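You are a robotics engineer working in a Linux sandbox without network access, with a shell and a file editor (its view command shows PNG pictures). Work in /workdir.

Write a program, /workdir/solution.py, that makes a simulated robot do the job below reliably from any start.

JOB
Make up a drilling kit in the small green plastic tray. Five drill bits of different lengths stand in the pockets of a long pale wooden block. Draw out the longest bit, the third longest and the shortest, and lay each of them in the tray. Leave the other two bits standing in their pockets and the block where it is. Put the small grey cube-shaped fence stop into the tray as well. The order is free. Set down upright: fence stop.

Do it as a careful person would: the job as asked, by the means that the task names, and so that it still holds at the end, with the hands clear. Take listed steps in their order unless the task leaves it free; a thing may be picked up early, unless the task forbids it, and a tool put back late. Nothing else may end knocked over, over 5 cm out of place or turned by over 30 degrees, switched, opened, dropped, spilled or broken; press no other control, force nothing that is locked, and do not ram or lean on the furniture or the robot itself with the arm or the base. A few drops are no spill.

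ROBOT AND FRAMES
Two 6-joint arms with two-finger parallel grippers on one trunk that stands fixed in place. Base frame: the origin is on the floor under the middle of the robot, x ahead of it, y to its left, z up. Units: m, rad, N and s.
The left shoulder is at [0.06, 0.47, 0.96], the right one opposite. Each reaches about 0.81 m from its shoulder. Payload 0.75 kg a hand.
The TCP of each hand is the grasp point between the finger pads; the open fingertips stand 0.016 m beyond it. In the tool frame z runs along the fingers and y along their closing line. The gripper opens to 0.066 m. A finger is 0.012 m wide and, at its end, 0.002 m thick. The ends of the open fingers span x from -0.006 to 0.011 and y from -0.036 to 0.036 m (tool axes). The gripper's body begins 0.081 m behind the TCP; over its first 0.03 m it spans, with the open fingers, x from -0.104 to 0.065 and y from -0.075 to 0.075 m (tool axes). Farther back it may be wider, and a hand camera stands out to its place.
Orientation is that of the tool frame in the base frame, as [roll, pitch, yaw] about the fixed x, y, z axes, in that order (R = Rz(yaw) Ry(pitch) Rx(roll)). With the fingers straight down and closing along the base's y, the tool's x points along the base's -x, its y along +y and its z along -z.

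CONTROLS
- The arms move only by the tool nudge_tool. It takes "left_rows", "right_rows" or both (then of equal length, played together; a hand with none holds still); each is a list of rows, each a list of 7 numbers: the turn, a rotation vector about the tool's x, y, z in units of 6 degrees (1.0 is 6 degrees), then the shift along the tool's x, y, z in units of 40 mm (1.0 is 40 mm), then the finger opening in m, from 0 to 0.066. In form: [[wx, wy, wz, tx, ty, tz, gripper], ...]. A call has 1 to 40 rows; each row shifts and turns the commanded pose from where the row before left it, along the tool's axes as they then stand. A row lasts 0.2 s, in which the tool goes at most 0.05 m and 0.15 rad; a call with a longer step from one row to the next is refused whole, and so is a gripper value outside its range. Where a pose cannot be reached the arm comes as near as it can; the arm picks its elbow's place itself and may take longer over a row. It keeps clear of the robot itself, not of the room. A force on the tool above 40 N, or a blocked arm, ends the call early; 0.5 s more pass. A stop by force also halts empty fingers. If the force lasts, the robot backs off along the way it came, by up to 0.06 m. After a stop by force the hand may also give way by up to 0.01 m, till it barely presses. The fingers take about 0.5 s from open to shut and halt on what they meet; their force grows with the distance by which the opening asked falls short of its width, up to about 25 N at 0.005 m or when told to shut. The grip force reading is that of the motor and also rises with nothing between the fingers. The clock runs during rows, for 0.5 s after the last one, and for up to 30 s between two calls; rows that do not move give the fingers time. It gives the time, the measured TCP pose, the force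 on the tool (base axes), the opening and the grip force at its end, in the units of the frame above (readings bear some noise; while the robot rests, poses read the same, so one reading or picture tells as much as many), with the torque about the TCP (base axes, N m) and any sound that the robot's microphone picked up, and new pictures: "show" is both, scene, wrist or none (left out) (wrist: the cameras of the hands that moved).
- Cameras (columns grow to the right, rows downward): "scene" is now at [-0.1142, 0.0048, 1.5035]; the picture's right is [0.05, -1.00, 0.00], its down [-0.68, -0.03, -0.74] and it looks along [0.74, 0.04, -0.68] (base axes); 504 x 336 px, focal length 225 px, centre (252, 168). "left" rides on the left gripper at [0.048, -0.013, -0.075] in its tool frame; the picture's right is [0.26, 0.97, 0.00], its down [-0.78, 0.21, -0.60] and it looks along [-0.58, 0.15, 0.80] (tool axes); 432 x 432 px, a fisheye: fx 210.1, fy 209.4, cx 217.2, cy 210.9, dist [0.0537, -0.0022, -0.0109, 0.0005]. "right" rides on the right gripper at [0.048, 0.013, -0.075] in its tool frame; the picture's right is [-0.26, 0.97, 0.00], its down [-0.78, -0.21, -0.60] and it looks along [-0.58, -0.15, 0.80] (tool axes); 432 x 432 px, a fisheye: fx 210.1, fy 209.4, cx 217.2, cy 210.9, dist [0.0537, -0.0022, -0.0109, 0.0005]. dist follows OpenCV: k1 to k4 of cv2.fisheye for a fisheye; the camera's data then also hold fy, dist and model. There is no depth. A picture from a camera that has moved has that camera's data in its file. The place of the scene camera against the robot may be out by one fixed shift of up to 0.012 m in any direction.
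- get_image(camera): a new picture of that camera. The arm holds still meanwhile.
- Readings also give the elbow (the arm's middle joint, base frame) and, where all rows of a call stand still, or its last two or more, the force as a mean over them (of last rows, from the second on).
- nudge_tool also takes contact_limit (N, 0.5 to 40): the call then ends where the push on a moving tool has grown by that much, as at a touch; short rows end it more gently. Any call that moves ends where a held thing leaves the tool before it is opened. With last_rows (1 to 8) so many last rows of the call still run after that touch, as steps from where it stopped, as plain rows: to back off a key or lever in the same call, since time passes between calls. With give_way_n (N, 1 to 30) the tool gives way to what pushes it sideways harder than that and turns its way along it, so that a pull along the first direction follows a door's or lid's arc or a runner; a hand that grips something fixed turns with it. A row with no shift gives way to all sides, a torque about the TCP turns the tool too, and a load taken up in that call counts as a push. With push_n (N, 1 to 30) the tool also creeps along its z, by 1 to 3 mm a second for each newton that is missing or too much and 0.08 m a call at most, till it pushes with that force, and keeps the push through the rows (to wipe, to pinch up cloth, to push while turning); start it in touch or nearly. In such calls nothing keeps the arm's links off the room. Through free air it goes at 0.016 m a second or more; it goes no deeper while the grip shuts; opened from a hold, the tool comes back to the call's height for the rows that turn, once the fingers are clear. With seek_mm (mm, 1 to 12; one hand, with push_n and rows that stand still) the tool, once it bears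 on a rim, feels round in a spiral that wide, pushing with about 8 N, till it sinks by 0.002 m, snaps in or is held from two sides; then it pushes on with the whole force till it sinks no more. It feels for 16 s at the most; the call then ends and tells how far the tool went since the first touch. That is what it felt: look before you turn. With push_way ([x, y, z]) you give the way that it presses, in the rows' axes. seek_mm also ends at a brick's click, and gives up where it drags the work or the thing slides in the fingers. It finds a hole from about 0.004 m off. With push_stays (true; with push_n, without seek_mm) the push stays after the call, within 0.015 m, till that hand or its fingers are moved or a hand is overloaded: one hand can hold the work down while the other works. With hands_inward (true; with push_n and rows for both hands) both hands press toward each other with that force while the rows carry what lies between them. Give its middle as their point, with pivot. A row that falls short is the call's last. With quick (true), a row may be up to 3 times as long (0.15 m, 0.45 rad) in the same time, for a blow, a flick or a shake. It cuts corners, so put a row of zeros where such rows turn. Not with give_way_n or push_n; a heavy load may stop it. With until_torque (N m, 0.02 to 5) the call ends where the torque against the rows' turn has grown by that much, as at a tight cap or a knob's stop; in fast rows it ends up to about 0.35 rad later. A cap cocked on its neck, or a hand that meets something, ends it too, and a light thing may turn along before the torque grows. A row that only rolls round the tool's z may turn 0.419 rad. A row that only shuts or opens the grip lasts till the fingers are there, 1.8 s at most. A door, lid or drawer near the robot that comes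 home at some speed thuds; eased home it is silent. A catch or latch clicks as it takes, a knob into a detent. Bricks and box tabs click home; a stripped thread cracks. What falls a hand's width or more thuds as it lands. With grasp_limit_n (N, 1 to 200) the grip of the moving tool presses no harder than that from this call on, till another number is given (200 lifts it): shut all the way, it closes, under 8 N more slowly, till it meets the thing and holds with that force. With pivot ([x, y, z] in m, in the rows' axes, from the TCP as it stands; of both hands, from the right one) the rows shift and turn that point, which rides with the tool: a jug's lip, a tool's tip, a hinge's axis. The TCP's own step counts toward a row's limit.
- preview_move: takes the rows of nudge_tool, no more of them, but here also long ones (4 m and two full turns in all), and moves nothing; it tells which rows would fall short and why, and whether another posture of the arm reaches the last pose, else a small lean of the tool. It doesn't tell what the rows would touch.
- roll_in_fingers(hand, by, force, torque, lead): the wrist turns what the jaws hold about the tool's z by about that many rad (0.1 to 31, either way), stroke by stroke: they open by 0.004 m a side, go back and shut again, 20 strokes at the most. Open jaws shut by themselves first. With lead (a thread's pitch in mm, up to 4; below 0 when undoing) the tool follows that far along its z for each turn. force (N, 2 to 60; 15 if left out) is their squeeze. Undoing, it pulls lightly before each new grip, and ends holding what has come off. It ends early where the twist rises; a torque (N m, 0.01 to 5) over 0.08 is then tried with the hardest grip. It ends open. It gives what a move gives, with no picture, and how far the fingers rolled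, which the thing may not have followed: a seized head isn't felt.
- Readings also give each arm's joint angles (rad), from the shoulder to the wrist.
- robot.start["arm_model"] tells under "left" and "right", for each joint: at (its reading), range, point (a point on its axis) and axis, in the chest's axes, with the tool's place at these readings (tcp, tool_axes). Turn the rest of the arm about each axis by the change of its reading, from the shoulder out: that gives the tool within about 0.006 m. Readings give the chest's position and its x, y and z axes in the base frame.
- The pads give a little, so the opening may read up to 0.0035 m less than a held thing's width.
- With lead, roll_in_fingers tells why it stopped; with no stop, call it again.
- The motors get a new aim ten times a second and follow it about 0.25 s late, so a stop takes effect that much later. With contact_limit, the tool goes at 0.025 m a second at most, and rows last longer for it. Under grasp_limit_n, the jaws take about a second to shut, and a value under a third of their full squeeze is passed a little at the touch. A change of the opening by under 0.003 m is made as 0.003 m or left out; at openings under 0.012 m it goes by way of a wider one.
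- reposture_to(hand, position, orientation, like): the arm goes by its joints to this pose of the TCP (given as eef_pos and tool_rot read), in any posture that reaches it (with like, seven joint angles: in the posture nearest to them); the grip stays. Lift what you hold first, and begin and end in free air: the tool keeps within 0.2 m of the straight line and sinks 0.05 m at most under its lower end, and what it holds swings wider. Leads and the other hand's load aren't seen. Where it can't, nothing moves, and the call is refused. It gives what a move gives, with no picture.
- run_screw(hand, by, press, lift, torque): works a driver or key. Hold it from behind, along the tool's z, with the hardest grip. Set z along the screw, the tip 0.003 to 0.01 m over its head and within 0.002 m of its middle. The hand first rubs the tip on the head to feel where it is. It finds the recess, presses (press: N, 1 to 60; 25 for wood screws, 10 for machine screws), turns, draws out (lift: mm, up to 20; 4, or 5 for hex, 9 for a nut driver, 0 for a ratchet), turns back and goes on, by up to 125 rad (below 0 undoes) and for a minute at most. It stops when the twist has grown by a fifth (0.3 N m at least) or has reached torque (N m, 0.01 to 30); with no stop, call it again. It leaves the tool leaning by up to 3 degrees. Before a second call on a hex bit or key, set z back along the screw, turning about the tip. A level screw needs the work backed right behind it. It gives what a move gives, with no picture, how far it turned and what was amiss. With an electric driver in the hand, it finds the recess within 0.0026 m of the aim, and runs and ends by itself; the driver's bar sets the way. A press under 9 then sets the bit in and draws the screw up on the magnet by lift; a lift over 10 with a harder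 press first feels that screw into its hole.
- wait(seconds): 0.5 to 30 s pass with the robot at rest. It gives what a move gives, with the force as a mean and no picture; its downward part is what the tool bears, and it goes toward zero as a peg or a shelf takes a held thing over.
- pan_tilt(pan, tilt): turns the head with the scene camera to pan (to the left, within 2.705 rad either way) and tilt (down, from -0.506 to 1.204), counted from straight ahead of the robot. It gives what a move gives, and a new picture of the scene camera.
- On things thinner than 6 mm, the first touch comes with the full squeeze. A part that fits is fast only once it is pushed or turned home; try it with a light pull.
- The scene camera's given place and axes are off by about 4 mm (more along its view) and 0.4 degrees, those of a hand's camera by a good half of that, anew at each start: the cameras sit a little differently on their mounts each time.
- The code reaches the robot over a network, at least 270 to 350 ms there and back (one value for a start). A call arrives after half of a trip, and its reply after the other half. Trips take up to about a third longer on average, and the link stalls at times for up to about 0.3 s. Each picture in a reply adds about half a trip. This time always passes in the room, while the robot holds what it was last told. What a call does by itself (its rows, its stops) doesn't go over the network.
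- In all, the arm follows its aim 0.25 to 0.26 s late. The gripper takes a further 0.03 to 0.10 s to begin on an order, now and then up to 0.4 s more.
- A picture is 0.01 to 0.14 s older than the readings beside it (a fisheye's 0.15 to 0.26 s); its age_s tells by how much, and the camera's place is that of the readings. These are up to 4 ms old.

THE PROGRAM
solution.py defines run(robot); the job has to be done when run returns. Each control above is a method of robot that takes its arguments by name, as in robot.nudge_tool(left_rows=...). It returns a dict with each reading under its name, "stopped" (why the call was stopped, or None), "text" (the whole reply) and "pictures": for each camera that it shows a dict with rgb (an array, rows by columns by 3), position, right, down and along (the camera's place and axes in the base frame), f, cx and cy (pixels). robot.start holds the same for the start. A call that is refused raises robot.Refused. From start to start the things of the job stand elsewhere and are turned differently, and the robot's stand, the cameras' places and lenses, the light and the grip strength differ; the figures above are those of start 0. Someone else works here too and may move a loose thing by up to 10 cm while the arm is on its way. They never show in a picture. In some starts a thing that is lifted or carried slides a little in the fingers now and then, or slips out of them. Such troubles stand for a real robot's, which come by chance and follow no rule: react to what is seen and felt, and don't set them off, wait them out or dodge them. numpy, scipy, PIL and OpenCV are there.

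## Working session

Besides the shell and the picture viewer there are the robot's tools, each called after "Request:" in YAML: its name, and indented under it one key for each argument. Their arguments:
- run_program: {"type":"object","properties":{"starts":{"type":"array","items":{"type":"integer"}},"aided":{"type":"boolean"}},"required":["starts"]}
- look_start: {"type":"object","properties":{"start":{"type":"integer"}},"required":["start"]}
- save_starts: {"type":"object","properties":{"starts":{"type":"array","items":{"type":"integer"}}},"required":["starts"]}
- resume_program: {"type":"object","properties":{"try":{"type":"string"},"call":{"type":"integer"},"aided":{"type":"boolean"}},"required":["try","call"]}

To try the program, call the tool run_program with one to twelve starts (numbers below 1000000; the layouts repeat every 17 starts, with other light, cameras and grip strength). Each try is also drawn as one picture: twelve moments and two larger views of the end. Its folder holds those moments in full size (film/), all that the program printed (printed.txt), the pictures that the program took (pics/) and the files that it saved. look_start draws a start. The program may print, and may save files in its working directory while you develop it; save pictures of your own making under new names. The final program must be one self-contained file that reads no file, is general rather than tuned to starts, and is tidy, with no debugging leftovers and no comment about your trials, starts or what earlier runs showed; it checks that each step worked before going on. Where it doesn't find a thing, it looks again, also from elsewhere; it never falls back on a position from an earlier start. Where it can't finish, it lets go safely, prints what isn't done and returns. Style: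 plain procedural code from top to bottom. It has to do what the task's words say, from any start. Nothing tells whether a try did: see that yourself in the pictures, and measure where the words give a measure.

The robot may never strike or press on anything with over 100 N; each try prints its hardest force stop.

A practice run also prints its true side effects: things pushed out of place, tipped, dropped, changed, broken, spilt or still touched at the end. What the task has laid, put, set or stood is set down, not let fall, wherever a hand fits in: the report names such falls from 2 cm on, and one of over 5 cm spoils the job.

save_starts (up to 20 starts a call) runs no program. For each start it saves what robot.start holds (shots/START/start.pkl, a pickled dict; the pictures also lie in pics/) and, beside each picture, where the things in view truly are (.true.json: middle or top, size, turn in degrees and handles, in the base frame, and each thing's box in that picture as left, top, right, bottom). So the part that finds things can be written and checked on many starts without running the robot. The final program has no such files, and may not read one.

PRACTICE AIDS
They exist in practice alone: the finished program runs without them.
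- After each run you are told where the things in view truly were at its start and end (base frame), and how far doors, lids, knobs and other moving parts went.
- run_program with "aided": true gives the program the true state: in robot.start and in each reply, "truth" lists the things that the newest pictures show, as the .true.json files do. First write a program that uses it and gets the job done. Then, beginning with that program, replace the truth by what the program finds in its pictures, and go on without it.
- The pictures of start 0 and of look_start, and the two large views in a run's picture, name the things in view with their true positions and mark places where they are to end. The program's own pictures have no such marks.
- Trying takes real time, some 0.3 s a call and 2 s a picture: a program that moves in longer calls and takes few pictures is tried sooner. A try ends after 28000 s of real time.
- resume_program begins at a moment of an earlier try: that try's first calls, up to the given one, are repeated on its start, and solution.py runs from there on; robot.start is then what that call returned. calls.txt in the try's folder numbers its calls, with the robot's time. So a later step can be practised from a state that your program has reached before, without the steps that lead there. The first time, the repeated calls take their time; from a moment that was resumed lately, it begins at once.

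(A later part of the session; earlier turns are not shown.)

Request:
run_program:
  starts: [1014,183,152,1005,1009,276,279,264,273,290,202,229]
  aided: true

```text
start 1014: the program ran to its end; ended at 369 s after 169 calls; force stops 0; side effects: none; picture: runs/035_start1014/film.png
truly, at the start (base frame, m): 10 mm drill bit middle [0.502, 0.05, 0.924], turned -135.0 degrees; kit tray top [0.424, -0.099, 0.866], turned -45.0 degrees; fence stop middle [0.664, -0.124, 0.884], turned -25.0 degrees; kit tray middle [0.424, -0.099, 0.877], turned -45.0 degrees; 8 mm drill bit middle [0.523, 0.071, 0.918], turned -135.0 degrees; drill bit block middle [0.544, 0.092, 0.872], turned -135.0 degrees
truly, at the end (base frame, m): 10 mm drill bit middle [0.439, -0.067, 0.87], turned 55.0 degrees; kit tray top [0.424, -0.099, 0.866], turned -45.0 degrees; 6 mm drill bit middle [0.404, -0.078, 0.869], turned 45.0 degrees; 4 mm drill bit middle [0.385, -0.108, 0.869], turned 19.0 degrees; fence stop middle [0.447, -0.146, 0.887], turned -64.0 degrees
The kit is made up.
calls 169 pictures 34

start 183: the program ran to its end; ended at 420 s after 190 calls; force stops 0; side effects: none; picture: runs/035_start183/film.png
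truly, at the start (base frame, m): 10 mm drill bit middle [0.608, 0.085, 0.924], turned -135.0 degrees; kit tray top [0.53, -0.063, 0.866], turned -45.0 degrees; 6 mm drill bit middle [0.651, 0.127, 0.912], turned -135.0 degrees; 4 mm drill bit middle [0.693, 0.17, 0.906], turned -135.0 degrees; fence stop middle [0.66, -0.146, 0.884], turned 147.0 degrees; kit tray middle [0.53, -0.063, 0.877], turned -45.0 degrees; 8 mm drill bit middle [0.629, 0.106, 0.918], turned -135.0 degrees; drill bit block middle [0.651, 0.127, 0.872], turned -135.0 degrees; 5 mm drill bit middle [0.672, 0.149, 0.909], turned -135.0 degrees
truly, at the end (base frame, m): 10 mm drill bit middle [0.546, -0.032, 0.87], turned 59.0 degrees; kit tray top [0.53, -0.063, 0.866], turned -45.0 degrees; 6 mm drill bit middle [0.508, -0.044, 0.869], turned 55.0 degrees; 4 mm drill bit middle [0.483, -0.058, 0.868], turned 56.0 degrees; fence stop middle [0.555, -0.107, 0.887], turned 118.0 degrees
Trouble: the fence stop is no longer where it was.
The kit is made up.
calls 190 pictures 36

start 152: the program ran to its end; ended at 405 s after 180 calls; force stops 0; side effects: none; picture: runs/035_start152/film.png
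truly, at the start (base frame, m): 10 mm drill bit middle [0.573, 0.05, 0.924], turned -135.0 degrees; kit tray top [0.495, -0.099, 0.866], turned -45.0 degrees; 6 mm drill bit middle [0.615, 0.092, 0.912], turned -135.0 degrees; 4 mm drill bit middle [0.658, 0.134, 0.906], turned -135.0 degrees; fence stop middle [0.635, -0.158, 0.884], turned -47.0 degrees; kit tray middle [0.495, -0.099, 0.877], turned -45.0 degrees; 8 mm drill bit middle [0.594, 0.071, 0.918], turned -135.0 degrees; drill bit block middle [0.615, 0.092, 0.872], turned -135.0 degrees; 5 mm drill bit middle [0.636, 0.113, 0.909], turned -135.0 degrees
truly, at the end (base frame, m): 10 mm drill bit middle [0.51, -0.066, 0.87], turned 51.0 degrees; kit tray top [0.495, -0.099, 0.866], turned -45.0 degrees; 6 mm drill bit middle [0.478, -0.076, 0.869], turned 50.0 degrees; 4 mm drill bit middle [0.45, -0.091, 0.868], turned 45.0 degrees; fence stop middle [0.515, -0.145, 0.887], turned -62.0 degrees
The kit is made up.
calls 180 pictures 36

start 1005: the program ran to its end; ended at 422 s after 183 calls; force stops 0; side effects: acrylic stop was dropped, not set down; fence stop was let fall 12 cm into its place; picture: runs/035_start1005/film.png
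truly, at the start (base frame, m): 10 mm drill bit middle [0.573, 0.12, 0.924], turned -135.0 degrees; kit tray top [0.495, -0.028, 0.866], turned -45.0 degrees; 6 mm drill bit middle [0.615, 0.163, 0.912], turned -135.0 degrees; 4 mm drill bit middle [0.658, 0.205, 0.906], turned -135.0 degrees; fence stop middle [0.627, -0.211, 0.884], turned -32.0 degrees; kit tray middle [0.495, -0.028, 0.877], turned -45.0 degrees; 8 mm drill bit middle [0.594, 0.141, 0.918], turned -135.0 degrees; drill bit block middle [0.615, 0.163, 0.872], turned -135.0 degrees; 5 mm drill bit middle [0.636, 0.184, 0.909], turned -135.0 degrees
truly, at the end (base frame, m): 10 mm drill bit middle [0.513, -0.001, 0.87], turned 55.0 degrees; kit tray top [0.495, -0.029, 0.866], turned -45.0 degrees; 6 mm drill bit middle [0.481, -0.012, 0.869], turned 54.0 degrees; 4 mm drill bit middle [0.432, -0.02, 0.868], turned 26.0 degrees; fence stop middle [0.478, -0.072, 0.887], turned -37.0 degrees
Trouble: something is in the way of the right hand.
Trouble: something is in the way of the right hand.
Trouble: something is in the way of the right hand.
Trouble: something is in the way of the right hand.
Trouble: something is in the way of the right hand.
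Trouble: something is in the way of the right hand.
call 60 STOPPED stopped in row 3 (right hand): the held thing left the tool; the commanded pose is now the measured one ['bring_each:1495', 'persist:1482', 'let_go:1465', 'loaded_hand:1436', 'rise:860', 'move_to:843', 'travel:836']
Trouble: the fence stop has slipped out of the fingers.
Not done: the fence stop is not known to rest in the tray as it should.
calls 183 pictures 36

start 1009: the program ran to its end; ended at 374 s after 164 calls; force stops 0; side effects: none; picture: runs/035_start1009/film.png
truly, at the start (base frame, m): 10 mm drill bit middle [0.467, 0.085, 0.924], turned -135.0 degrees; kit tray top [0.389, -0.064, 0.866], turned -45.0 degrees; 6 mm drill bit middle [0.509, 0.127, 0.912], turned -135.0 degrees; 4 mm drill bit middle [0.552, 0.17, 0.906], turned -135.0 degrees; fence stop middle [0.535, -0.165, 0.884], turned 139.0 degrees; kit tray middle [0.389, -0.063, 0.877], turned -45.0 degrees; 8 mm drill bit middle [0.488, 0.106, 0.918], turned -135.0 degrees; 5 mm drill bit middle [0.53, 0.149, 0.909], turned -135.0 degrees; drill bit block middle [0.509, 0.127, 0.872], turned -135.0 degrees
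truly, at the end (base frame, m): 10 mm drill bit middle [0.402, -0.036, 0.87], turned 50.0 degrees; kit tray top [0.389, -0.064, 0.866], turned -45.0 degrees; 6 mm drill bit middle [0.37, -0.04, 0.869], turned 50.0 degrees; 4 mm drill bit middle [0.35, -0.062, 0.869], turned 40.0 degrees; fence stop middle [0.416, -0.106, 0.887], turned -140.0 degrees
The kit is made up.
calls 164 pictures 33

start 276: the program ran to its end; ended at 396 s after 184 calls; force stops 0; side effects: none; picture: runs/035_start276/film.png
truly, at the start (base frame, m): 10 mm drill bit middle [0.573, 0.12, 0.924], turned -135.0 degrees; kit tray top [0.495, -0.028, 0.866], turned -45.0 degrees; 6 mm drill bit middle [0.615, 0.163, 0.912], turned -135.0 degrees; 4 mm drill bit middle [0.658, 0.205, 0.906], turned -135.0 degrees; fence stop middle [0.582, -0.165, 0.884], turned -3.0 degrees; kit tray middle [0.495, -0.028, 0.877], turned -45.0 degrees; 8 mm drill bit middle [0.594, 0.141, 0.918], turned -135.0 degrees; drill bit block middle [0.615, 0.163, 0.872], turned -135.0 degrees; 5 mm drill bit middle [0.636, 0.184, 0.909], turned -135.0 degrees
truly, at the end (base frame, m): 10 mm drill bit middle [0.51, 0.003, 0.87], turned 56.0 degrees; kit tray top [0.495, -0.028, 0.866], turned -45.0 degrees; 6 mm drill bit middle [0.479, -0.006, 0.869], turned 56.0 degrees; 4 mm drill bit middle [0.449, -0.02, 0.868], turned 50.0 degrees; fence stop middle [0.516, -0.078, 0.887], turned 39.0 degrees
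The kit is made up.
calls 184 pictures 34

start 279: the program ran to its end; ended at 386 s after 170 calls; force stops 0; side effects: none; picture: runs/035_start279/film.png
truly, at the start (base frame, m): 10 mm drill bit middle [0.537, 0.085, 0.924], turned -135.0 degrees; kit tray top [0.46, -0.064, 0.866], turned -45.0 degrees; 6 mm drill bit middle [0.58, 0.127, 0.912], turned -135.0 degrees; 4 mm drill bit middle [0.622, 0.17, 0.906], turned -135.0 degrees; fence stop middle [0.608, -0.221, 0.884], turned -29.0 degrees; kit tray middle [0.459, -0.063, 0.877], turned -45.0 degrees; 8 mm drill bit middle [0.559, 0.106, 0.918], turned -135.0 degrees; drill bit block middle [0.58, 0.127, 0.872], turned -135.0 degrees; 5 mm drill bit middle [0.601, 0.149, 0.909], turned -135.0 degrees
truly, at the end (base frame, m): 10 mm drill bit middle [0.474, -0.033, 0.87], turned 50.0 degrees; kit tray top [0.46, -0.064, 0.866], turned -45.0 degrees; 6 mm drill bit middle [0.441, -0.041, 0.869], turned 45.0 degrees; 4 mm drill bit middle [0.42, -0.059, 0.869], turned 41.0 degrees; fence stop middle [0.479, -0.111, 0.887], turned -62.0 degrees
The kit is made up.
calls 170 pictures 33

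start 264: the program ran to its end; ended at 402 s after 169 calls; force stops 0; side effects: none; picture: runs/035_start264/film.png
truly, at the start (base frame, m): 10 mm drill bit middle [0.467, 0.085, 0.924], turned -135.0 degrees; kit tray top [0.389, -0.064, 0.866], turned -45.0 degrees; fence stop middle [0.475, -0.226, 0.884], turned -97.0 degrees; kit tray middle [0.389, -0.063, 0.877], turned -45.0 degrees; drill bit block middle [0.509, 0.127, 0.872], turned -135.0 degrees
truly, at the end (base frame, m): 10 mm drill bit middle [0.401, -0.034, 0.87], turned 51.0 degrees; kit tray top [0.389, -0.063, 0.866], turned -45.0 degrees; 6 mm drill bit middle [0.369, -0.045, 0.869], turned 45.0 degrees; 4 mm drill bit middle [0.342, -0.056, 0.868], turned 45.0 degrees; fence stop middle [0.421, -0.114, 0.888], turned 41.0 degrees
Trouble: the fence stop is no longer where it was.
The kit is made up.
calls 169 pictures 36

start 273: the program ran to its end; ended at 411 s after 188 calls; force stops 0; side effects: none; picture: runs/035_start273/film.png
truly, at the start (base frame, m): 10 mm drill bit middle [0.502, 0.05, 0.924], turned -135.0 degrees; kit tray top [0.424, -0.099, 0.866], turned -45.0 degrees; 6 mm drill bit middle [0.544, 0.092, 0.912], turned -135.0 degrees; 4 mm drill bit middle [0.587, 0.134, 0.906], turned -135.0 degrees; fence stop middle [0.555, -0.269, 0.884], turned 45.0 degrees; kit tray middle [0.424, -0.099, 0.877], turned -45.0 degrees; 8 mm drill bit middle [0.523, 0.071, 0.918], turned -135.0 degrees; 5 mm drill bit middle [0.566, 0.113, 0.909], turned -135.0 degrees; drill bit block middle [0.544, 0.092, 0.872], turned -135.0 degrees
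truly, at the end (base frame, m): 10 mm drill bit middle [0.441, -0.067, 0.87], turned 50.0 degrees; kit tray top [0.424, -0.099, 0.866], turned -45.0 degrees; 6 mm drill bit middle [0.418, -0.079, 0.869], turned 55.0 degrees; 4 mm drill bit middle [0.383, -0.095, 0.868], turned 40.0 degrees; fence stop middle [0.447, -0.148, 0.887], turned 39.0 degrees
Trouble: the fence stop is no longer where it was.
The kit is made up.
calls 188 pictures 36

start 290: the program ran to its end; ended at 380 s after 166 calls; force stops 0; side effects: none; picture: runs/035_start290/film.png
truly, at the start (base frame, m): 10 mm drill bit middle [0.502, 0.05, 0.924], turned -135.0 degrees; kit tray top [0.424, -0.099, 0.866], turned -45.0 degrees; 6 mm drill bit middle [0.544, 0.092, 0.912], turned -135.0 degrees; 4 mm drill bit middle [0.587, 0.134, 0.906], turned -135.0 degrees; fence stop middle [0.555, -0.269, 0.884], turned 45.0 degrees; kit tray middle [0.424, -0.099, 0.877], turned -45.0 degrees; 8 mm drill bit middle [0.523, 0.071, 0.918], turned -135.0 degrees; drill bit block middle [0.544, 0.092, 0.872], turned -135.0 degrees; 5 mm drill bit middle [0.566, 0.113, 0.909], turned -135.0 degrees
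truly, at the end (base frame, m): 10 mm drill bit middle [0.439, -0.068, 0.87], turned 49.0 degrees; kit tray top [0.424, -0.099, 0.866], turned -45.0 degrees; 6 mm drill bit middle [0.413, -0.073, 0.869], turned 50.0 degrees; 4 mm drill bit middle [0.387, -0.087, 0.868], turned 45.0 degrees; fence stop middle [0.443, -0.15, 0.887], turned 40.0 degrees
The kit is made up.
calls 166 pictures 33

start 202: the program ran to its end; ended at 363 s after 161 calls; force stops 0; side effects: none; picture: runs/035_start202/film.png
truly, at the start (base frame, m): 10 mm drill bit middle [0.502, 0.12, 0.924], turned -135.0 degrees; kit tray top [0.424, -0.028, 0.866], turned -45.0 degrees; 6 mm drill bit middle [0.544, 0.163, 0.912], turned -135.0 degrees; 4 mm drill bit middle [0.587, 0.205, 0.906], turned -135.0 degrees; fence stop middle [0.575, -0.131, 0.884], turned 154.0 degrees; 8 mm drill bit middle [0.523, 0.142, 0.918], turned -135.0 degrees; kit tray middle [0.424, -0.028, 0.877], turned -45.0 degrees; drill bit block middle [0.544, 0.163, 0.872], turned -135.0 degrees; 5 mm drill bit middle [0.566, 0.184, 0.909], turned -135.0 degrees
truly, at the end (base frame, m): 10 mm drill bit middle [0.436, 0.001, 0.87], turned 49.0 degrees; kit tray top [0.424, -0.028, 0.866], turned -45.0 degrees; 6 mm drill bit middle [0.407, -0.005, 0.869], turned 49.0 degrees; 4 mm drill bit middle [0.379, -0.019, 0.868], turned 45.0 degrees; fence stop middle [0.449, -0.072, 0.887], turned 117.0 degrees
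The kit is made up.
calls 161 pictures 34

start 229: the program ran to its end; ended at 410 s after 181 calls; force stops 0; side effects: none; picture: runs/035_start229/film.png
truly, at the start (base frame, m): 10 mm drill bit middle [0.537, 0.014, 0.924], turned -135.0 degrees; kit tray top [0.46, -0.134, 0.866], turned -45.0 degrees; 6 mm drill bit middle [0.58, 0.057, 0.912], turned -135.0 degrees; 4 mm drill bit middle [0.622, 0.099, 0.906], turned -135.0 degrees; fence stop middle [0.658, -0.178, 0.884], turned -105.0 degrees; kit tray middle [0.459, -0.134, 0.877], turned -45.0 degrees; 8 mm drill bit middle [0.559, 0.035, 0.918], turned -135.0 degrees; drill bit block middle [0.58, 0.057, 0.872], turned -135.0 degrees; 5 mm drill bit middle [0.601, 0.078, 0.909], turned -135.0 degrees
truly, at the end (base frame, m): 10 mm drill bit middle [0.473, -0.105, 0.87], turned 50.0 degrees; kit tray top [0.46, -0.134, 0.866], turned -45.0 degrees; 6 mm drill bit middle [0.445, -0.116, 0.869], turned 45.0 degrees; 4 mm drill bit middle [0.42, -0.125, 0.868], turned 45.0 degrees; fence stop middle [0.489, -0.182, 0.888], turned -141.0 degrees
Trouble: the fence stop is no longer where it was.
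The kit is made up.
calls 181 pictures 36
```

```bash
cd /workdir && ls && cat build.sh && wc -l src/* && python3 show.py 1005 28 62 035
```

```text
__pycache__
build.sh
bx.sh
camlib.py
dev.py
exp1.py
explore1.py
explore2.py
fin.py
kin.py
mkexp.py
mont.py
moves.py
my
old
pics
pics.py
reg.py
reg2.py
runs
shots
show.py
solution.py
src
start0
t1.py
t10.py
t11.py
t12.py
t13.py
t14.py
t15.py
t16.py
t17.py
t18.py
t19.py
t2.py
t20.py
t21.py
t22.py
t23.py
t24.py
t25.py
t26.py
t27.py
t28.py
t29.py
t3.py
t30.py
t31.py
t32.py
t33.py
t34.py
t35.py
t36.py
t37.py
t38.py
t39.py
t4.py
t40.py
t41.py
t42.py
t43.py
t44.py
t45.py
t5.py
t50.py
t51.py
t52.py
t53.py
t54.py
t55.py
t56.py
t57.py
t58.py
t59.py
t6.py
t60.py
t61.py
t62.py
t63.py
t64.py
t65.py
t66.py
t67.py
t68.py
t69.py
t7.py
t70.py
t71.py
t72.py
t73.py
t74.py
t75.py
t76.py
t77.py
t78.py
t79.py
t8.py
t80.py
t81.py
t82.py
t83.py
t84.py
t85.py
t86.py
t9.py
tr.py
x_drop.py
x_drop2.py
x_letgo.py
x_pinch.py
x_stop.py
#!/bin/sh
cd /workdir
if [ "$1" = final ]; then cat src/[a-y]_*.py > solution.py; else cat src/[a-z]_*.py > solution.py; fi
python3 -m py_compile solution.py && wc -l solution.py
  130 src/a_head.py
  217 src/b_view.py
  337 src/c_find.py
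  270 src/d_arm.py
  578 src/e_task.py
   50 src/z_dev.py
 1582 total
28 take:1449>pick_up>set_gap g66   
29 pick_up:1340>move_to>travel g66  miss[-0.3 -0.1 -7.3] 
30 pick_up:1340>move_to>travel g66  miss[-1.   0.3 -1.4] 
31 take:1449>pick_up>look g66  refit_stop[ 640.3 -215.1  869.8]-29,[0. 0.] (186, 0.99)
32 pick_up:1340>move_to>travel g66  miss[-0.4  0.2  6. ] 
33 pick_up:1340>move_to>travel g66  miss[0.2 0.1 1.1] 
34 take:1449>pick_up>look g66  refit_stop[ 640.4 -214.7  869.2]-30,[0. 0.] (187, 1.0)
35 pick_up:1347>move_to>travel g66  miss[ 0.3 -0.7  1.5] 
36 pick_up:1351>grasp>set_gap g49   
37 rise:860>move_to>travel g49  miss[-0.4  0.4 -9.1] 
38 rise:860>move_to>travel g49  miss[-0.8  0.7 -2.5] 
39 put_in_tray:1261>carry_over>travel g49  miss[ 1.7 -1.5  1.4] 
40 bring:1455>put_in_tray>look g49  fit_tray[505.3 -33.3 860.5]-45,[0.3 0.1] level_by[506.3 -32.6 861. ]-45,[0. 0.] (87, 0.88)
41 set_down:1247>move_to>travel g49  miss[ 2.7  0.6 15.4] 
42 set_down:1247>move_to>travel g49  miss[ 3.1  0.8 15. ] 
43 rise:860>move_to>travel g49  miss[ -4.1   3.2 -28.7] 
44 rise:860>move_to>travel g49  miss[-0.7 -0.9  3.7] 
45 put_in_tray:1261>carry_over>travel g49  miss[-1.5  2.  -2.5] 
46 bring:1455>put_in_tray>look g49  fit_tray[505.5 -32.9 859.4]-45,[0.1 0.1] level_by[506.  -32.5 860.9]-45,[-0. -0.] (72, 0.77)
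47 set_down:1247>move_to>travel g49  miss[ 3.7  2.3 16.9] 
48 set_down:1247>move_to>travel g49  miss[ 3.7  2.4 16.5] 
49 rise:860>move_to>travel g49  miss[ -1.3  -0.8 -34.7] 
50 rise:860>move_to>travel g49  miss[-0.6 -0.9 11. ] 
51 rise:860>move_to>travel g49  miss[-0.4 -0.1  7.4] 
52 rise:860>move_to>travel g49  miss[-1.4  0.2  8.6] 
53 rise:860>move_to>travel g49  miss[ 0.3 -0.   3.2] 
54 put_in_tray:1261>carry_over>travel g49  miss[-1.2  0.6 -2.1] 
55 bring:1455>put_in_tray>look g49  fit_tray[507.3 -32.3 861.4]-45,[-0.1 -0.2] level_by[506.8 -33.  861. ]-45,[-0. -0.] (71, 0.76)
56 set_down:1247>move_to>travel g49  miss[ 3.6  2.5 15.9] 
57 set_down:1247>move_to>travel g49  miss[ 3.6  2.6 16.6] 
58 rise:860>move_to>travel g49  miss[ -3.4  -1.7 -39.8] 
59 rise:860>move_to>travel g49  miss[-0.7 -0.3 12.6] 
60 rise:860>move_to>travel g0 stopped in row 3 (right hand): the held thing left the tool; the commanded pose is now the measured one  
61 go_over:879>park>swing_to g0   
62 find_block:1081>go_over>swing_to g66   
```

```bash
cd /workdir && cat src/a_head.py src/d_arm.py
```

```text
"""Make up a drilling kit: three drill bits and the fence stop go into the green tray.

The scene camera finds the things roughly. A hand camera then fits a model of each thing to
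its picture, which places the thing relative to the fingers whatever the joints' error is.
A pose is a pair (position, rotation matrix) in the base frame. Lengths are in metres.
"""
import itertools

import cv2
import numpy as np
from scipy import ndimage
from scipy.spatial.transform import Rotation

DEG = np.pi / 180
UP = np.array([0.0, 0.0, 1.0])
ORIGIN = np.zeros(3), np.eye(3)

# The things of the job. Each has its origin in the middle of its underside, x along its length.
BENCH_Z = 0.861
TRAY_SIZE = np.array([0.200, 0.140, 0.030])
TRAY_INSIDE = np.array([0.188, 0.128])
TRAY_FLOOR = 0.004
TRAY_SEAM = 0.0074
BLOCK_SIZE = np.array([0.200, 0.050, 0.024])
POCKETS_X = 0.030 * np.arange(-3, 4)
POCKET_WIDTH = 0.012
POCKET_FLOOR = 0.004
BITS_TOP = 0.125
STOP_SIZE = np.array([0.050, 0.034, 0.042])
STOP_MIDDLE = STOP_SIZE * UP / 2
KNOB_LENGTH = 0.008
KNOB_HEIGHT = 0.026

# Where the kit is meant to go in the tray, whose x points away from the robot.
STOP_PLACE = (0.056, -0.026)
BIT_NAMES = ('longest bit', 'third longest bit', 'shortest bit')
BIT_PLACES = ((-0.012, 0.036), (-0.030, 0.008), (-0.038, -0.022))
OVER_RIM = 0.055
DROOP = 6 * DEG

# One finger in the tool frame, y counted from its pad: the tapering end and the thick root.
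FINGER_END = np.array([[8.2, 0.2, 16.4], [7.5, 2.1, 17.7], [-1.5, 0.3, 16.1], [-1.5, 2.2, 16.5],
                       [17.4, 5.4, -32], [18, 22.4, -32], [-18, 4.7, -32], [-18, 22.4, -32]]) / 1000
FINGER_ROOT = np.array([[x, y, z] for x, z in [(17, -32), (23, -40), (26, -49), (19, -58), (19, -72),
                                               (-19, -72), (-18, -32)] for y in (5, 29)]) / 1000
PAD = np.array([0.0025, 0.0, 0.011])
OPEN = 0.066
AJAR = 0.020
EMPTY_GAP = 0.001
PAD_GIVE = 0.0035


class Trouble(Exception):
    """A step did not work out."""


# ---------------------------------------------------------------- geometry

def unit(v):
    return v / np.linalg.norm(v, axis=-1, keepdims=True)


def turn(rotvec):
    return Rotation.from_rotvec(rotvec).as_matrix()


def about_z(angle):
    c, s = np.cos(angle), np.sin(angle)
    return np.array([[c, -s, 0], [s, c, 0], [0, 0, 1]])


def about_y(angle):
    c, s = np.cos(angle), np.sin(angle)
    return np.array([[c, 0, s], [0, 1, 0], [-s, 0, c]])


def turn_between(a, b):
    """The rotation vector, in base axes, that takes orientation a to b."""
    return Rotation.from_matrix(b @ a.T).as_rotvec()


def wrap(angle):
    return (angle + np.pi) % (2 * np.pi) - np.pi


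def bearing(v):
    return np.arctan2(v[1], v[0])


def to_base(pose, points):
    return np.asarray(points, float) @ pose[1].T + pose[0]


def to_local(pose, points):
    return (np.asarray(points, float) - pose[0]) @ pose[1]


def chain(outer, inner):
    return to_base(outer, inner[0]), outer[1] @ inner[1]


def relative(outer, pose):
    return to_local(outer, pose[0]), outer[1].T @ pose[1]


def tool_for(thing, held):
    """The tool's pose that brings a thing, held at a pose in the tool frame, to a pose in the room."""
    axes = thing[1] @ held[1].T
    return thing[0] - axes @ held[0], axes


def shifted(pose, by):
    return pose[0] + by, pose[1]


def standing(x, y, yaw):
    return np.array([x, y, BENCH_Z]), about_z(yaw)


def box_corners(size):
    return np.array(list(itertools.product((-0.5, 0.5), (-0.5, 0.5), (0, 1)))) * size


def grid(*axes):
    return np.stack(np.meshgrid(*axes, indexing='ij'), -1).reshape(-1, len(axes))


def span(reach, step):
    return step * np.arange(-round(reach / step), round(reach / step) + 1)


# ---------------------------------------------------------------- the arms

# The six joints: waist, shoulder, elbow, forearm roll, wrist pitch, wrist roll.
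SHOULDERS = {'left': np.array([0.06, 0.47, 0.96]), 'right': np.array([0.06, -0.47, 0.96])}
JOINT_SIGNS = {'left': np.array([-1, 1, 1, -1, 1, -1]), 'right': np.ones(6)}
UPPER_ARM, FOREARM, HAND_LENGTH, ELBOW_BEND = 0.3059, 0.300, 0.1998, 0.1974
JOINTS_LOW = np.array([-2.0, -1.5, 0.55, -2.6, 0.15, -2.86])
JOINTS_HIGH = np.array([2.0, 1.15, 2.8, 2.6, 2.05, 2.86])
EASY_ELBOW = 0.95
CLEAR_Z = BENCH_Z + 0.2

# By how much friction and weight keep each joint's reading above its aim, as the joint rises and as it falls.
LAG_RISING = np.array([-0.1, 0.4, -0.15, -0.2, -0.1, -0.2]) * DEG
LAG_FALLING = np.array([0.1, 2.3, 0.7, 0.2, 0.35, 0.2]) * DEG


def pointing(heading, tilt, roll=0.0):
    """Tool axes whose fingers lean from straight down toward a heading; at roll 0 the camera is below them."""
    return about_z(heading) @ about_y(np.pi - tilt) @ about_z(roll)


def forward(hand, joints):
    waist = about_z(joints[0])
    upper_arm, forearm = waist @ about_y(joints[1] + ELBOW_BEND), waist @ about_y(joints[1] + joints[2])
    axes = forearm @ about_z(joints[3]) @ about_y(joints[4]) @ about_z(joints[5])
    return SHOULDERS[hand] + UPPER_ARM * upper_arm[:, 2] + FOREARM * forearm[:, 2] + HAND_LENGTH * axes[:, 2], axes


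def inverse(hand, pose):
    """The joints for a pose; the arm is straight where the pose lies beyond its reach."""
    wrist = pose[0] - HAND_LENGTH * pose[1][:, 2] - SHOULDERS[hand]
    far = np.linalg.norm(wrist)
    waist, slope = bearing(wrist), np.arccos(wrist[2] / far)
    upper_arm = slope - np.arccos(min(1, (far ** 2 + UPPER_ARM ** 2 - FOREARM ** 2) / (2 * far * UPPER_ARM)))
    forearm = slope + np.arccos(min(1, (far ** 2 + FOREARM ** 2 - UPPER_ARM ** 2) / (2 * far * FOREARM)))
    rest = (about_z(waist) @ about_y(forearm)).T @ pose[1]
    return np.array([waist, upper_arm - ELBOW_BEND, forearm - upper_arm + ELBOW_BEND, bearing(rest[:, 2]),
                     np.arccos(np.clip(rest[2, 2], -1, 1)), np.arctan2(rest[2, 1], -rest[2, 0])])


def strain(cell, hand, *poses):
    """How stretched an arm is at the worst of some poses: 0 while well bent, 1 at its limit, infinite out of reach."""
    joints = np.array([inverse(hand, pose) for pose in poses]) - cell[hand]['offsets']
    if np.any((joints < JOINTS_LOW) | (joints > JOINTS_HIGH)):
        return np.inf
    return max(0, (EASY_ELBOW - joints[:, 2].min()) / (EASY_ELBOW - JOINTS_LOW[2]))


def drawn_in(hand, pose, elbow=EASY_ELBOW):
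    """A pose, drawn toward the shoulder as far as it takes to bend the elbow so much."""
    inward = unit((SHOULDERS[hand] - pose[0]) * [1, 1, 0])
    while inverse(hand, pose)[2] < elbow:
        pose = shifted(pose, 0.003 * inward)
    return pose


def hands_for(point):
    """Both hands, the one nearer to a point first."""
    return sorted(SHOULDERS, key=lambda hand: np.linalg.norm(point - SHOULDERS[hand]))


def other_hand(hand):
    return 'left' if hand == 'right' else 'right'


def read_joints(cell, hand):
    return np.delete(cell['reply'][hand + '_joint angles'], 2) * JOINT_SIGNS[hand]


def read_gap(cell, hand):
    return cell['reply'][hand + '_finger_gap']


def hand_pose(cell, hand):
    """Where the tool is, by the joints' readings and their offsets as the camera has shown them."""
    return forward(hand, read_joints(cell, hand) + cell[hand]['offsets'])


def swing_to(cell, hand, pose):
    """Go by the joints, through free air."""
    arm, before = cell[hand], read_joints(cell, hand)
    aim = inverse(hand, pose) - arm['offsets']
    position, axes = forward(hand, aim)
    cell['reply'] = cell['robot'].reposture_to(
        hand=hand, position=position.tolist(), orientation=Rotation.from_matrix(axes).as_euler('xyz').tolist(),
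        like=np.insert(aim * JOINT_SIGNS[hand], 2, 0).tolist())
    moved = read_joints(cell, hand) - before
    arm.update(aim=aim, ways=np.sign(moved) * (np.abs(moved) > 0.5 * DEG))
    check_arm(cell, hand)


def check_arm(cell, hand):
    """Make sure that the last move has run to its end and that the hand still holds its load.

    The pads give so much that a thin bit may read as no gap at all, so that alone doesn't show it to be lost.
    """
    arm, stopped, gap = cell[hand], cell['reply']['stopped'], read_gap(cell, hand)
    if stopped:
        arm.update(aim=read_joints(cell, hand), ways=np.zeros(6))
    if arm['load'] and gap < EMPTY_GAP and (stopped or arm['load']['width'] > gap + PAD_GIVE):
        thing, middle = arm['load']['thing'], to_base(hand_pose(cell, hand), PAD)
        thing['pose'], arm['load'] = relative(cell['tray'], standing(middle[0], middle[1], 0)), None
        raise Trouble(f"the {thing['name']} has slipped out of the fingers")
    if stopped:
        raise Trouble(f'the {hand} arm was stopped ({stopped})')


def play(cell, hand, aims, **options):
    """Lead the arm's aim through a list of joint angles, one row for each."""
    arm = cell[hand]
    poses = [forward(hand, joints) for joints in [arm['aim'], *aims]]
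    steps = [relative(a, b) for a, b in zip(poses, poses[1:])]
    rows = [[*(Rotation.from_matrix(axes).as_rotvec() / (6 * DEG)).tolist(), *(shift / 0.04).tolist(), arm['gap']]
            for shift, axes in steps]
    for first in range(0, len(rows), 40):
        cell['reply'] = cell['robot'].nudge_tool(**{hand + '_rows': rows[first:first + 40]}, **options)
        arm['aim'] = aims[min(first + 40, len(aims)) - 1]
        check_arm(cell, hand)


def straight_path(hand, start, goal, pace):
    """Joint angles that take the TCP along a straight line, in steps of at most `pace`."""
    end, origin = inverse(hand, goal), forward(hand, start)[0]

    def at(share):
        mixed = start + share * (end - start)
        joints = inverse(hand, (origin + share * (goal[0] - origin), forward(hand, mixed)[1]))
        return mixed + wrap(joints - mixed)

    samples = [forward(hand, at(share))[1] for share in np.linspace(0, 1, 11)]
    swing = 10 * max(np.linalg.norm(turn_between(a, b)) for a, b in zip(samples, samples[1:]))
    count = 1 + int(max(np.linalg.norm(goal[0] - origin) / pace, swing / 0.12))
    return [at(step / count) for step in range(1, count + 1)]


def travel(cell, hand, *goals, pace=0.02):
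    """Take the tool along straight lines through some poses, leading each joint by its lag."""
    arm, joints = cell[hand], read_joints(cell, hand)
    lag, path, aims = joints - arm['aim'], [joints + arm['offsets']], []
    for goal in goals:
        path += straight_path(hand, path[-1], goal, pace)
    for wanted in path[1:] - arm['offsets']:
        ways = np.sign(wanted - joints) * (np.abs(wanted - joints) > 0.05 * DEG)
        turning, band = (ways != 0) & (ways != arm['ways']), LAG_FALLING - LAG_RISING
        if turning.any():
            lag = lag + turning * np.where(ways > 0, np.clip(LAG_RISING - lag, -band, 0),
                                           np.clip(LAG_FALLING - lag, 0, band))
            aims.append(joints - lag)
        arm['ways'], joints = np.where(ways, ways, arm['ways']), np.where(ways, wanted, joints)
        aims.append(joints - lag)
    play(cell, hand, aims + aims[-1:])


def move_to(cell, hand, *goals, pace=0.02, within=0.002):
    """Travel, then correct till the readings show the tool at the last pose."""
    limit = 0.02
    for _ in range(4):
        travel(cell, hand, *goals, pace=pace)
        goals = goals[-1:]
        miss = np.linalg.norm(hand_pose(cell, hand)[0] - goals[0][0])
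        if miss < within:
            return
        if miss > max(limit, within + 0.012):
            raise Trouble(f'something is in the way of the {hand} hand')
        limit = 0.008


def rise(cell, hand, height):
    """Take the tool straight up a little, then on up to a height, drawing it in if the arm is stretched."""
    tool = hand_pose(cell, hand)
    way = height - tool[0][2]
    if way > 0.02:
        goals = [drawn_in(hand, shifted(tool, min(way, 0.045) * UP), JOINTS_LOW[2]),
                 drawn_in(hand, shifted(tool, way * UP))]
        move_to(cell, hand, *goals[:1 + (way > 0.045)], pace=0.015, within=0.006 if cell[hand]['load'] else 0.02)


def touch_down(cell, hand, pose):
    """Lower the tool to a pose and on, till it stays behind because it bears on something."""
    for depth in (0.002, 0.006, 0.010, 0.014):
        travel(cell, hand, shifted(pose, -depth * UP), pace=0.004)
        if hand_pose(cell, hand)[0][2] > pose[0][2] - depth + 0.002:
            return


def set_gap(cell, hand, gap):
    cell[hand]['gap'] = gap
    play(cell, hand, [cell[hand]['aim']] * 3)
    return read_gap(cell, hand)


def go_over(cell, hand, pose):
    """Go to a pose by way of a height that clears the things on the bench, the other arm out of the way."""
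    park(cell, other_hand(hand))
    rise(cell, hand, CLEAR_Z)
    swing_to(cell, hand, drawn_in(hand, shifted(pose, max(0, CLEAR_Z - pose[0][2]) * UP)))
    travel(cell, hand, pose)


def park(cell, hand):
    """Put an arm out to its side, where it hides nothing from the scene camera."""
    pose = SHOULDERS[hand] * [0, 1.17, 0] + [0.25, 0, 1.12], pointing(0, 10 * DEG)
    if np.linalg.norm(hand_pose(cell, hand)[0] - pose[0]) > 0.08:
        rise(cell, hand, CLEAR_Z)
        swing_to(cell, hand, pose)


def park_both(cell):
    for hand in SHOULDERS:
        park(cell, hand)


# ---------------------------------------------------------------- looking with a hand

def look(cell, hand):
    """A picture from a hand's camera, posed by the corrected joints, with the fingers and their load masked out."""
    arm = cell[hand]
    play(cell, hand, [arm['aim']], show='wrist')
    reply, gap = cell['reply'], read_gap(cell, hand)
    view = make_view(reply['pictures'][hand])
    as_read = np.array(reply[hand + '_eef_pos']), Rotation.from_euler('xyz', reply[hand + '_tool_rot']).as_matrix()
    if arm['gap'] == OPEN:
        arm['mount'] = fit_fingers(view, as_read, gap) or arm['mount']
    tool = hand_pose(cell, hand)
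    view['pose'] = chain(tool, arm['mount'] or relative(as_read, view['pose']))
    for body in finger_bodies(FINGER_END, gap) + finger_bodies(FINGER_ROOT, gap):
        view = hide(view, to_base(tool, body))
    if arm['load']:
        view = hide(view, to_base(chain(tool, arm['load']['held']), box_corners(arm['load']['thing']['size'])), 8)
    return view


def level_by(cell, hand, view, seen):
    """Correct the joints' offsets, and the view, by a thing that stands level on the bench. Gives its true pose."""
    joints = read_joints(cell, hand) + cell[hand]['offsets']
    in_tool = relative(forward(hand, joints), seen)

    def misfit(change):
        position, axes = chain(forward(hand, joints + change), in_tool)
        return np.array([*axes[:2, 2] / (0.8 * DEG), (position[2] - BENCH_Z) / 0.002])

    doubt = np.diag((np.array([0.7, 0.7, 1, 2, 2, 6]) * DEG) ** 2)
    error = misfit(np.zeros(6))
    slope = np.stack([(misfit(d) - error) / 1e-5 for d in np.eye(6) * 1e-5], 1)
    cell[hand]['offsets'] -= doubt @ slope.T @ np.linalg.solve(slope @ doubt @ slope.T + np.eye(3), error)
    view['pose'] = chain(hand_pose(cell, hand), relative(forward(hand, joints), view['pose']))
    return chain(hand_pose(cell, hand), in_tool)


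def clearance(points, boxes):
    """How near a set of points, or each of several sets, comes to some boxes, each a pose and a size."""
    beyond = (np.maximum(np.abs(to_local(pose, points) - UP * size / 2) - size / 2, 0) for pose, size in boxes)
    return np.sqrt(np.min([np.einsum('...i,...i', way, way).min(-1) for way in beyond], 0, initial=1.0))


def hull_points(corners, count):
    """Points over the faces of a convex body."""
    lines = [np.linspace(a, b, count)[1:-1] for a, b in itertools.combinations(corners, 2)]
    return np.vstack([corners, *lines])


def hand_points(gap):
    """Points over the fingers, their rail, the camera, the bracket opposite it and the wrist, in the tool frame."""
    rail = grid(span(0.03, 0.01), span(0.075, 0.0075), [-0.081])
    camera = grid(np.linspace(0.03, 0.065, 5), span(0.028, 0.007), [-0.072, -0.086, -0.1])
    bracket = grid(np.linspace(-0.104, -0.03, 9), span(0.024, 0.008), [-0.081, -0.111])
    wrist = grid(span(0.036, 0.018), span(0.036, 0.018), [-0.125, -0.15, -0.175, -0.2])
    ends = [hull_points(corners, 5) for corners in finger_bodies(FINGER_END, gap)]
    return np.vstack([rail, camera, bracket, wrist, *ends, *finger_bodies(FINGER_ROOT, gap)])
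```

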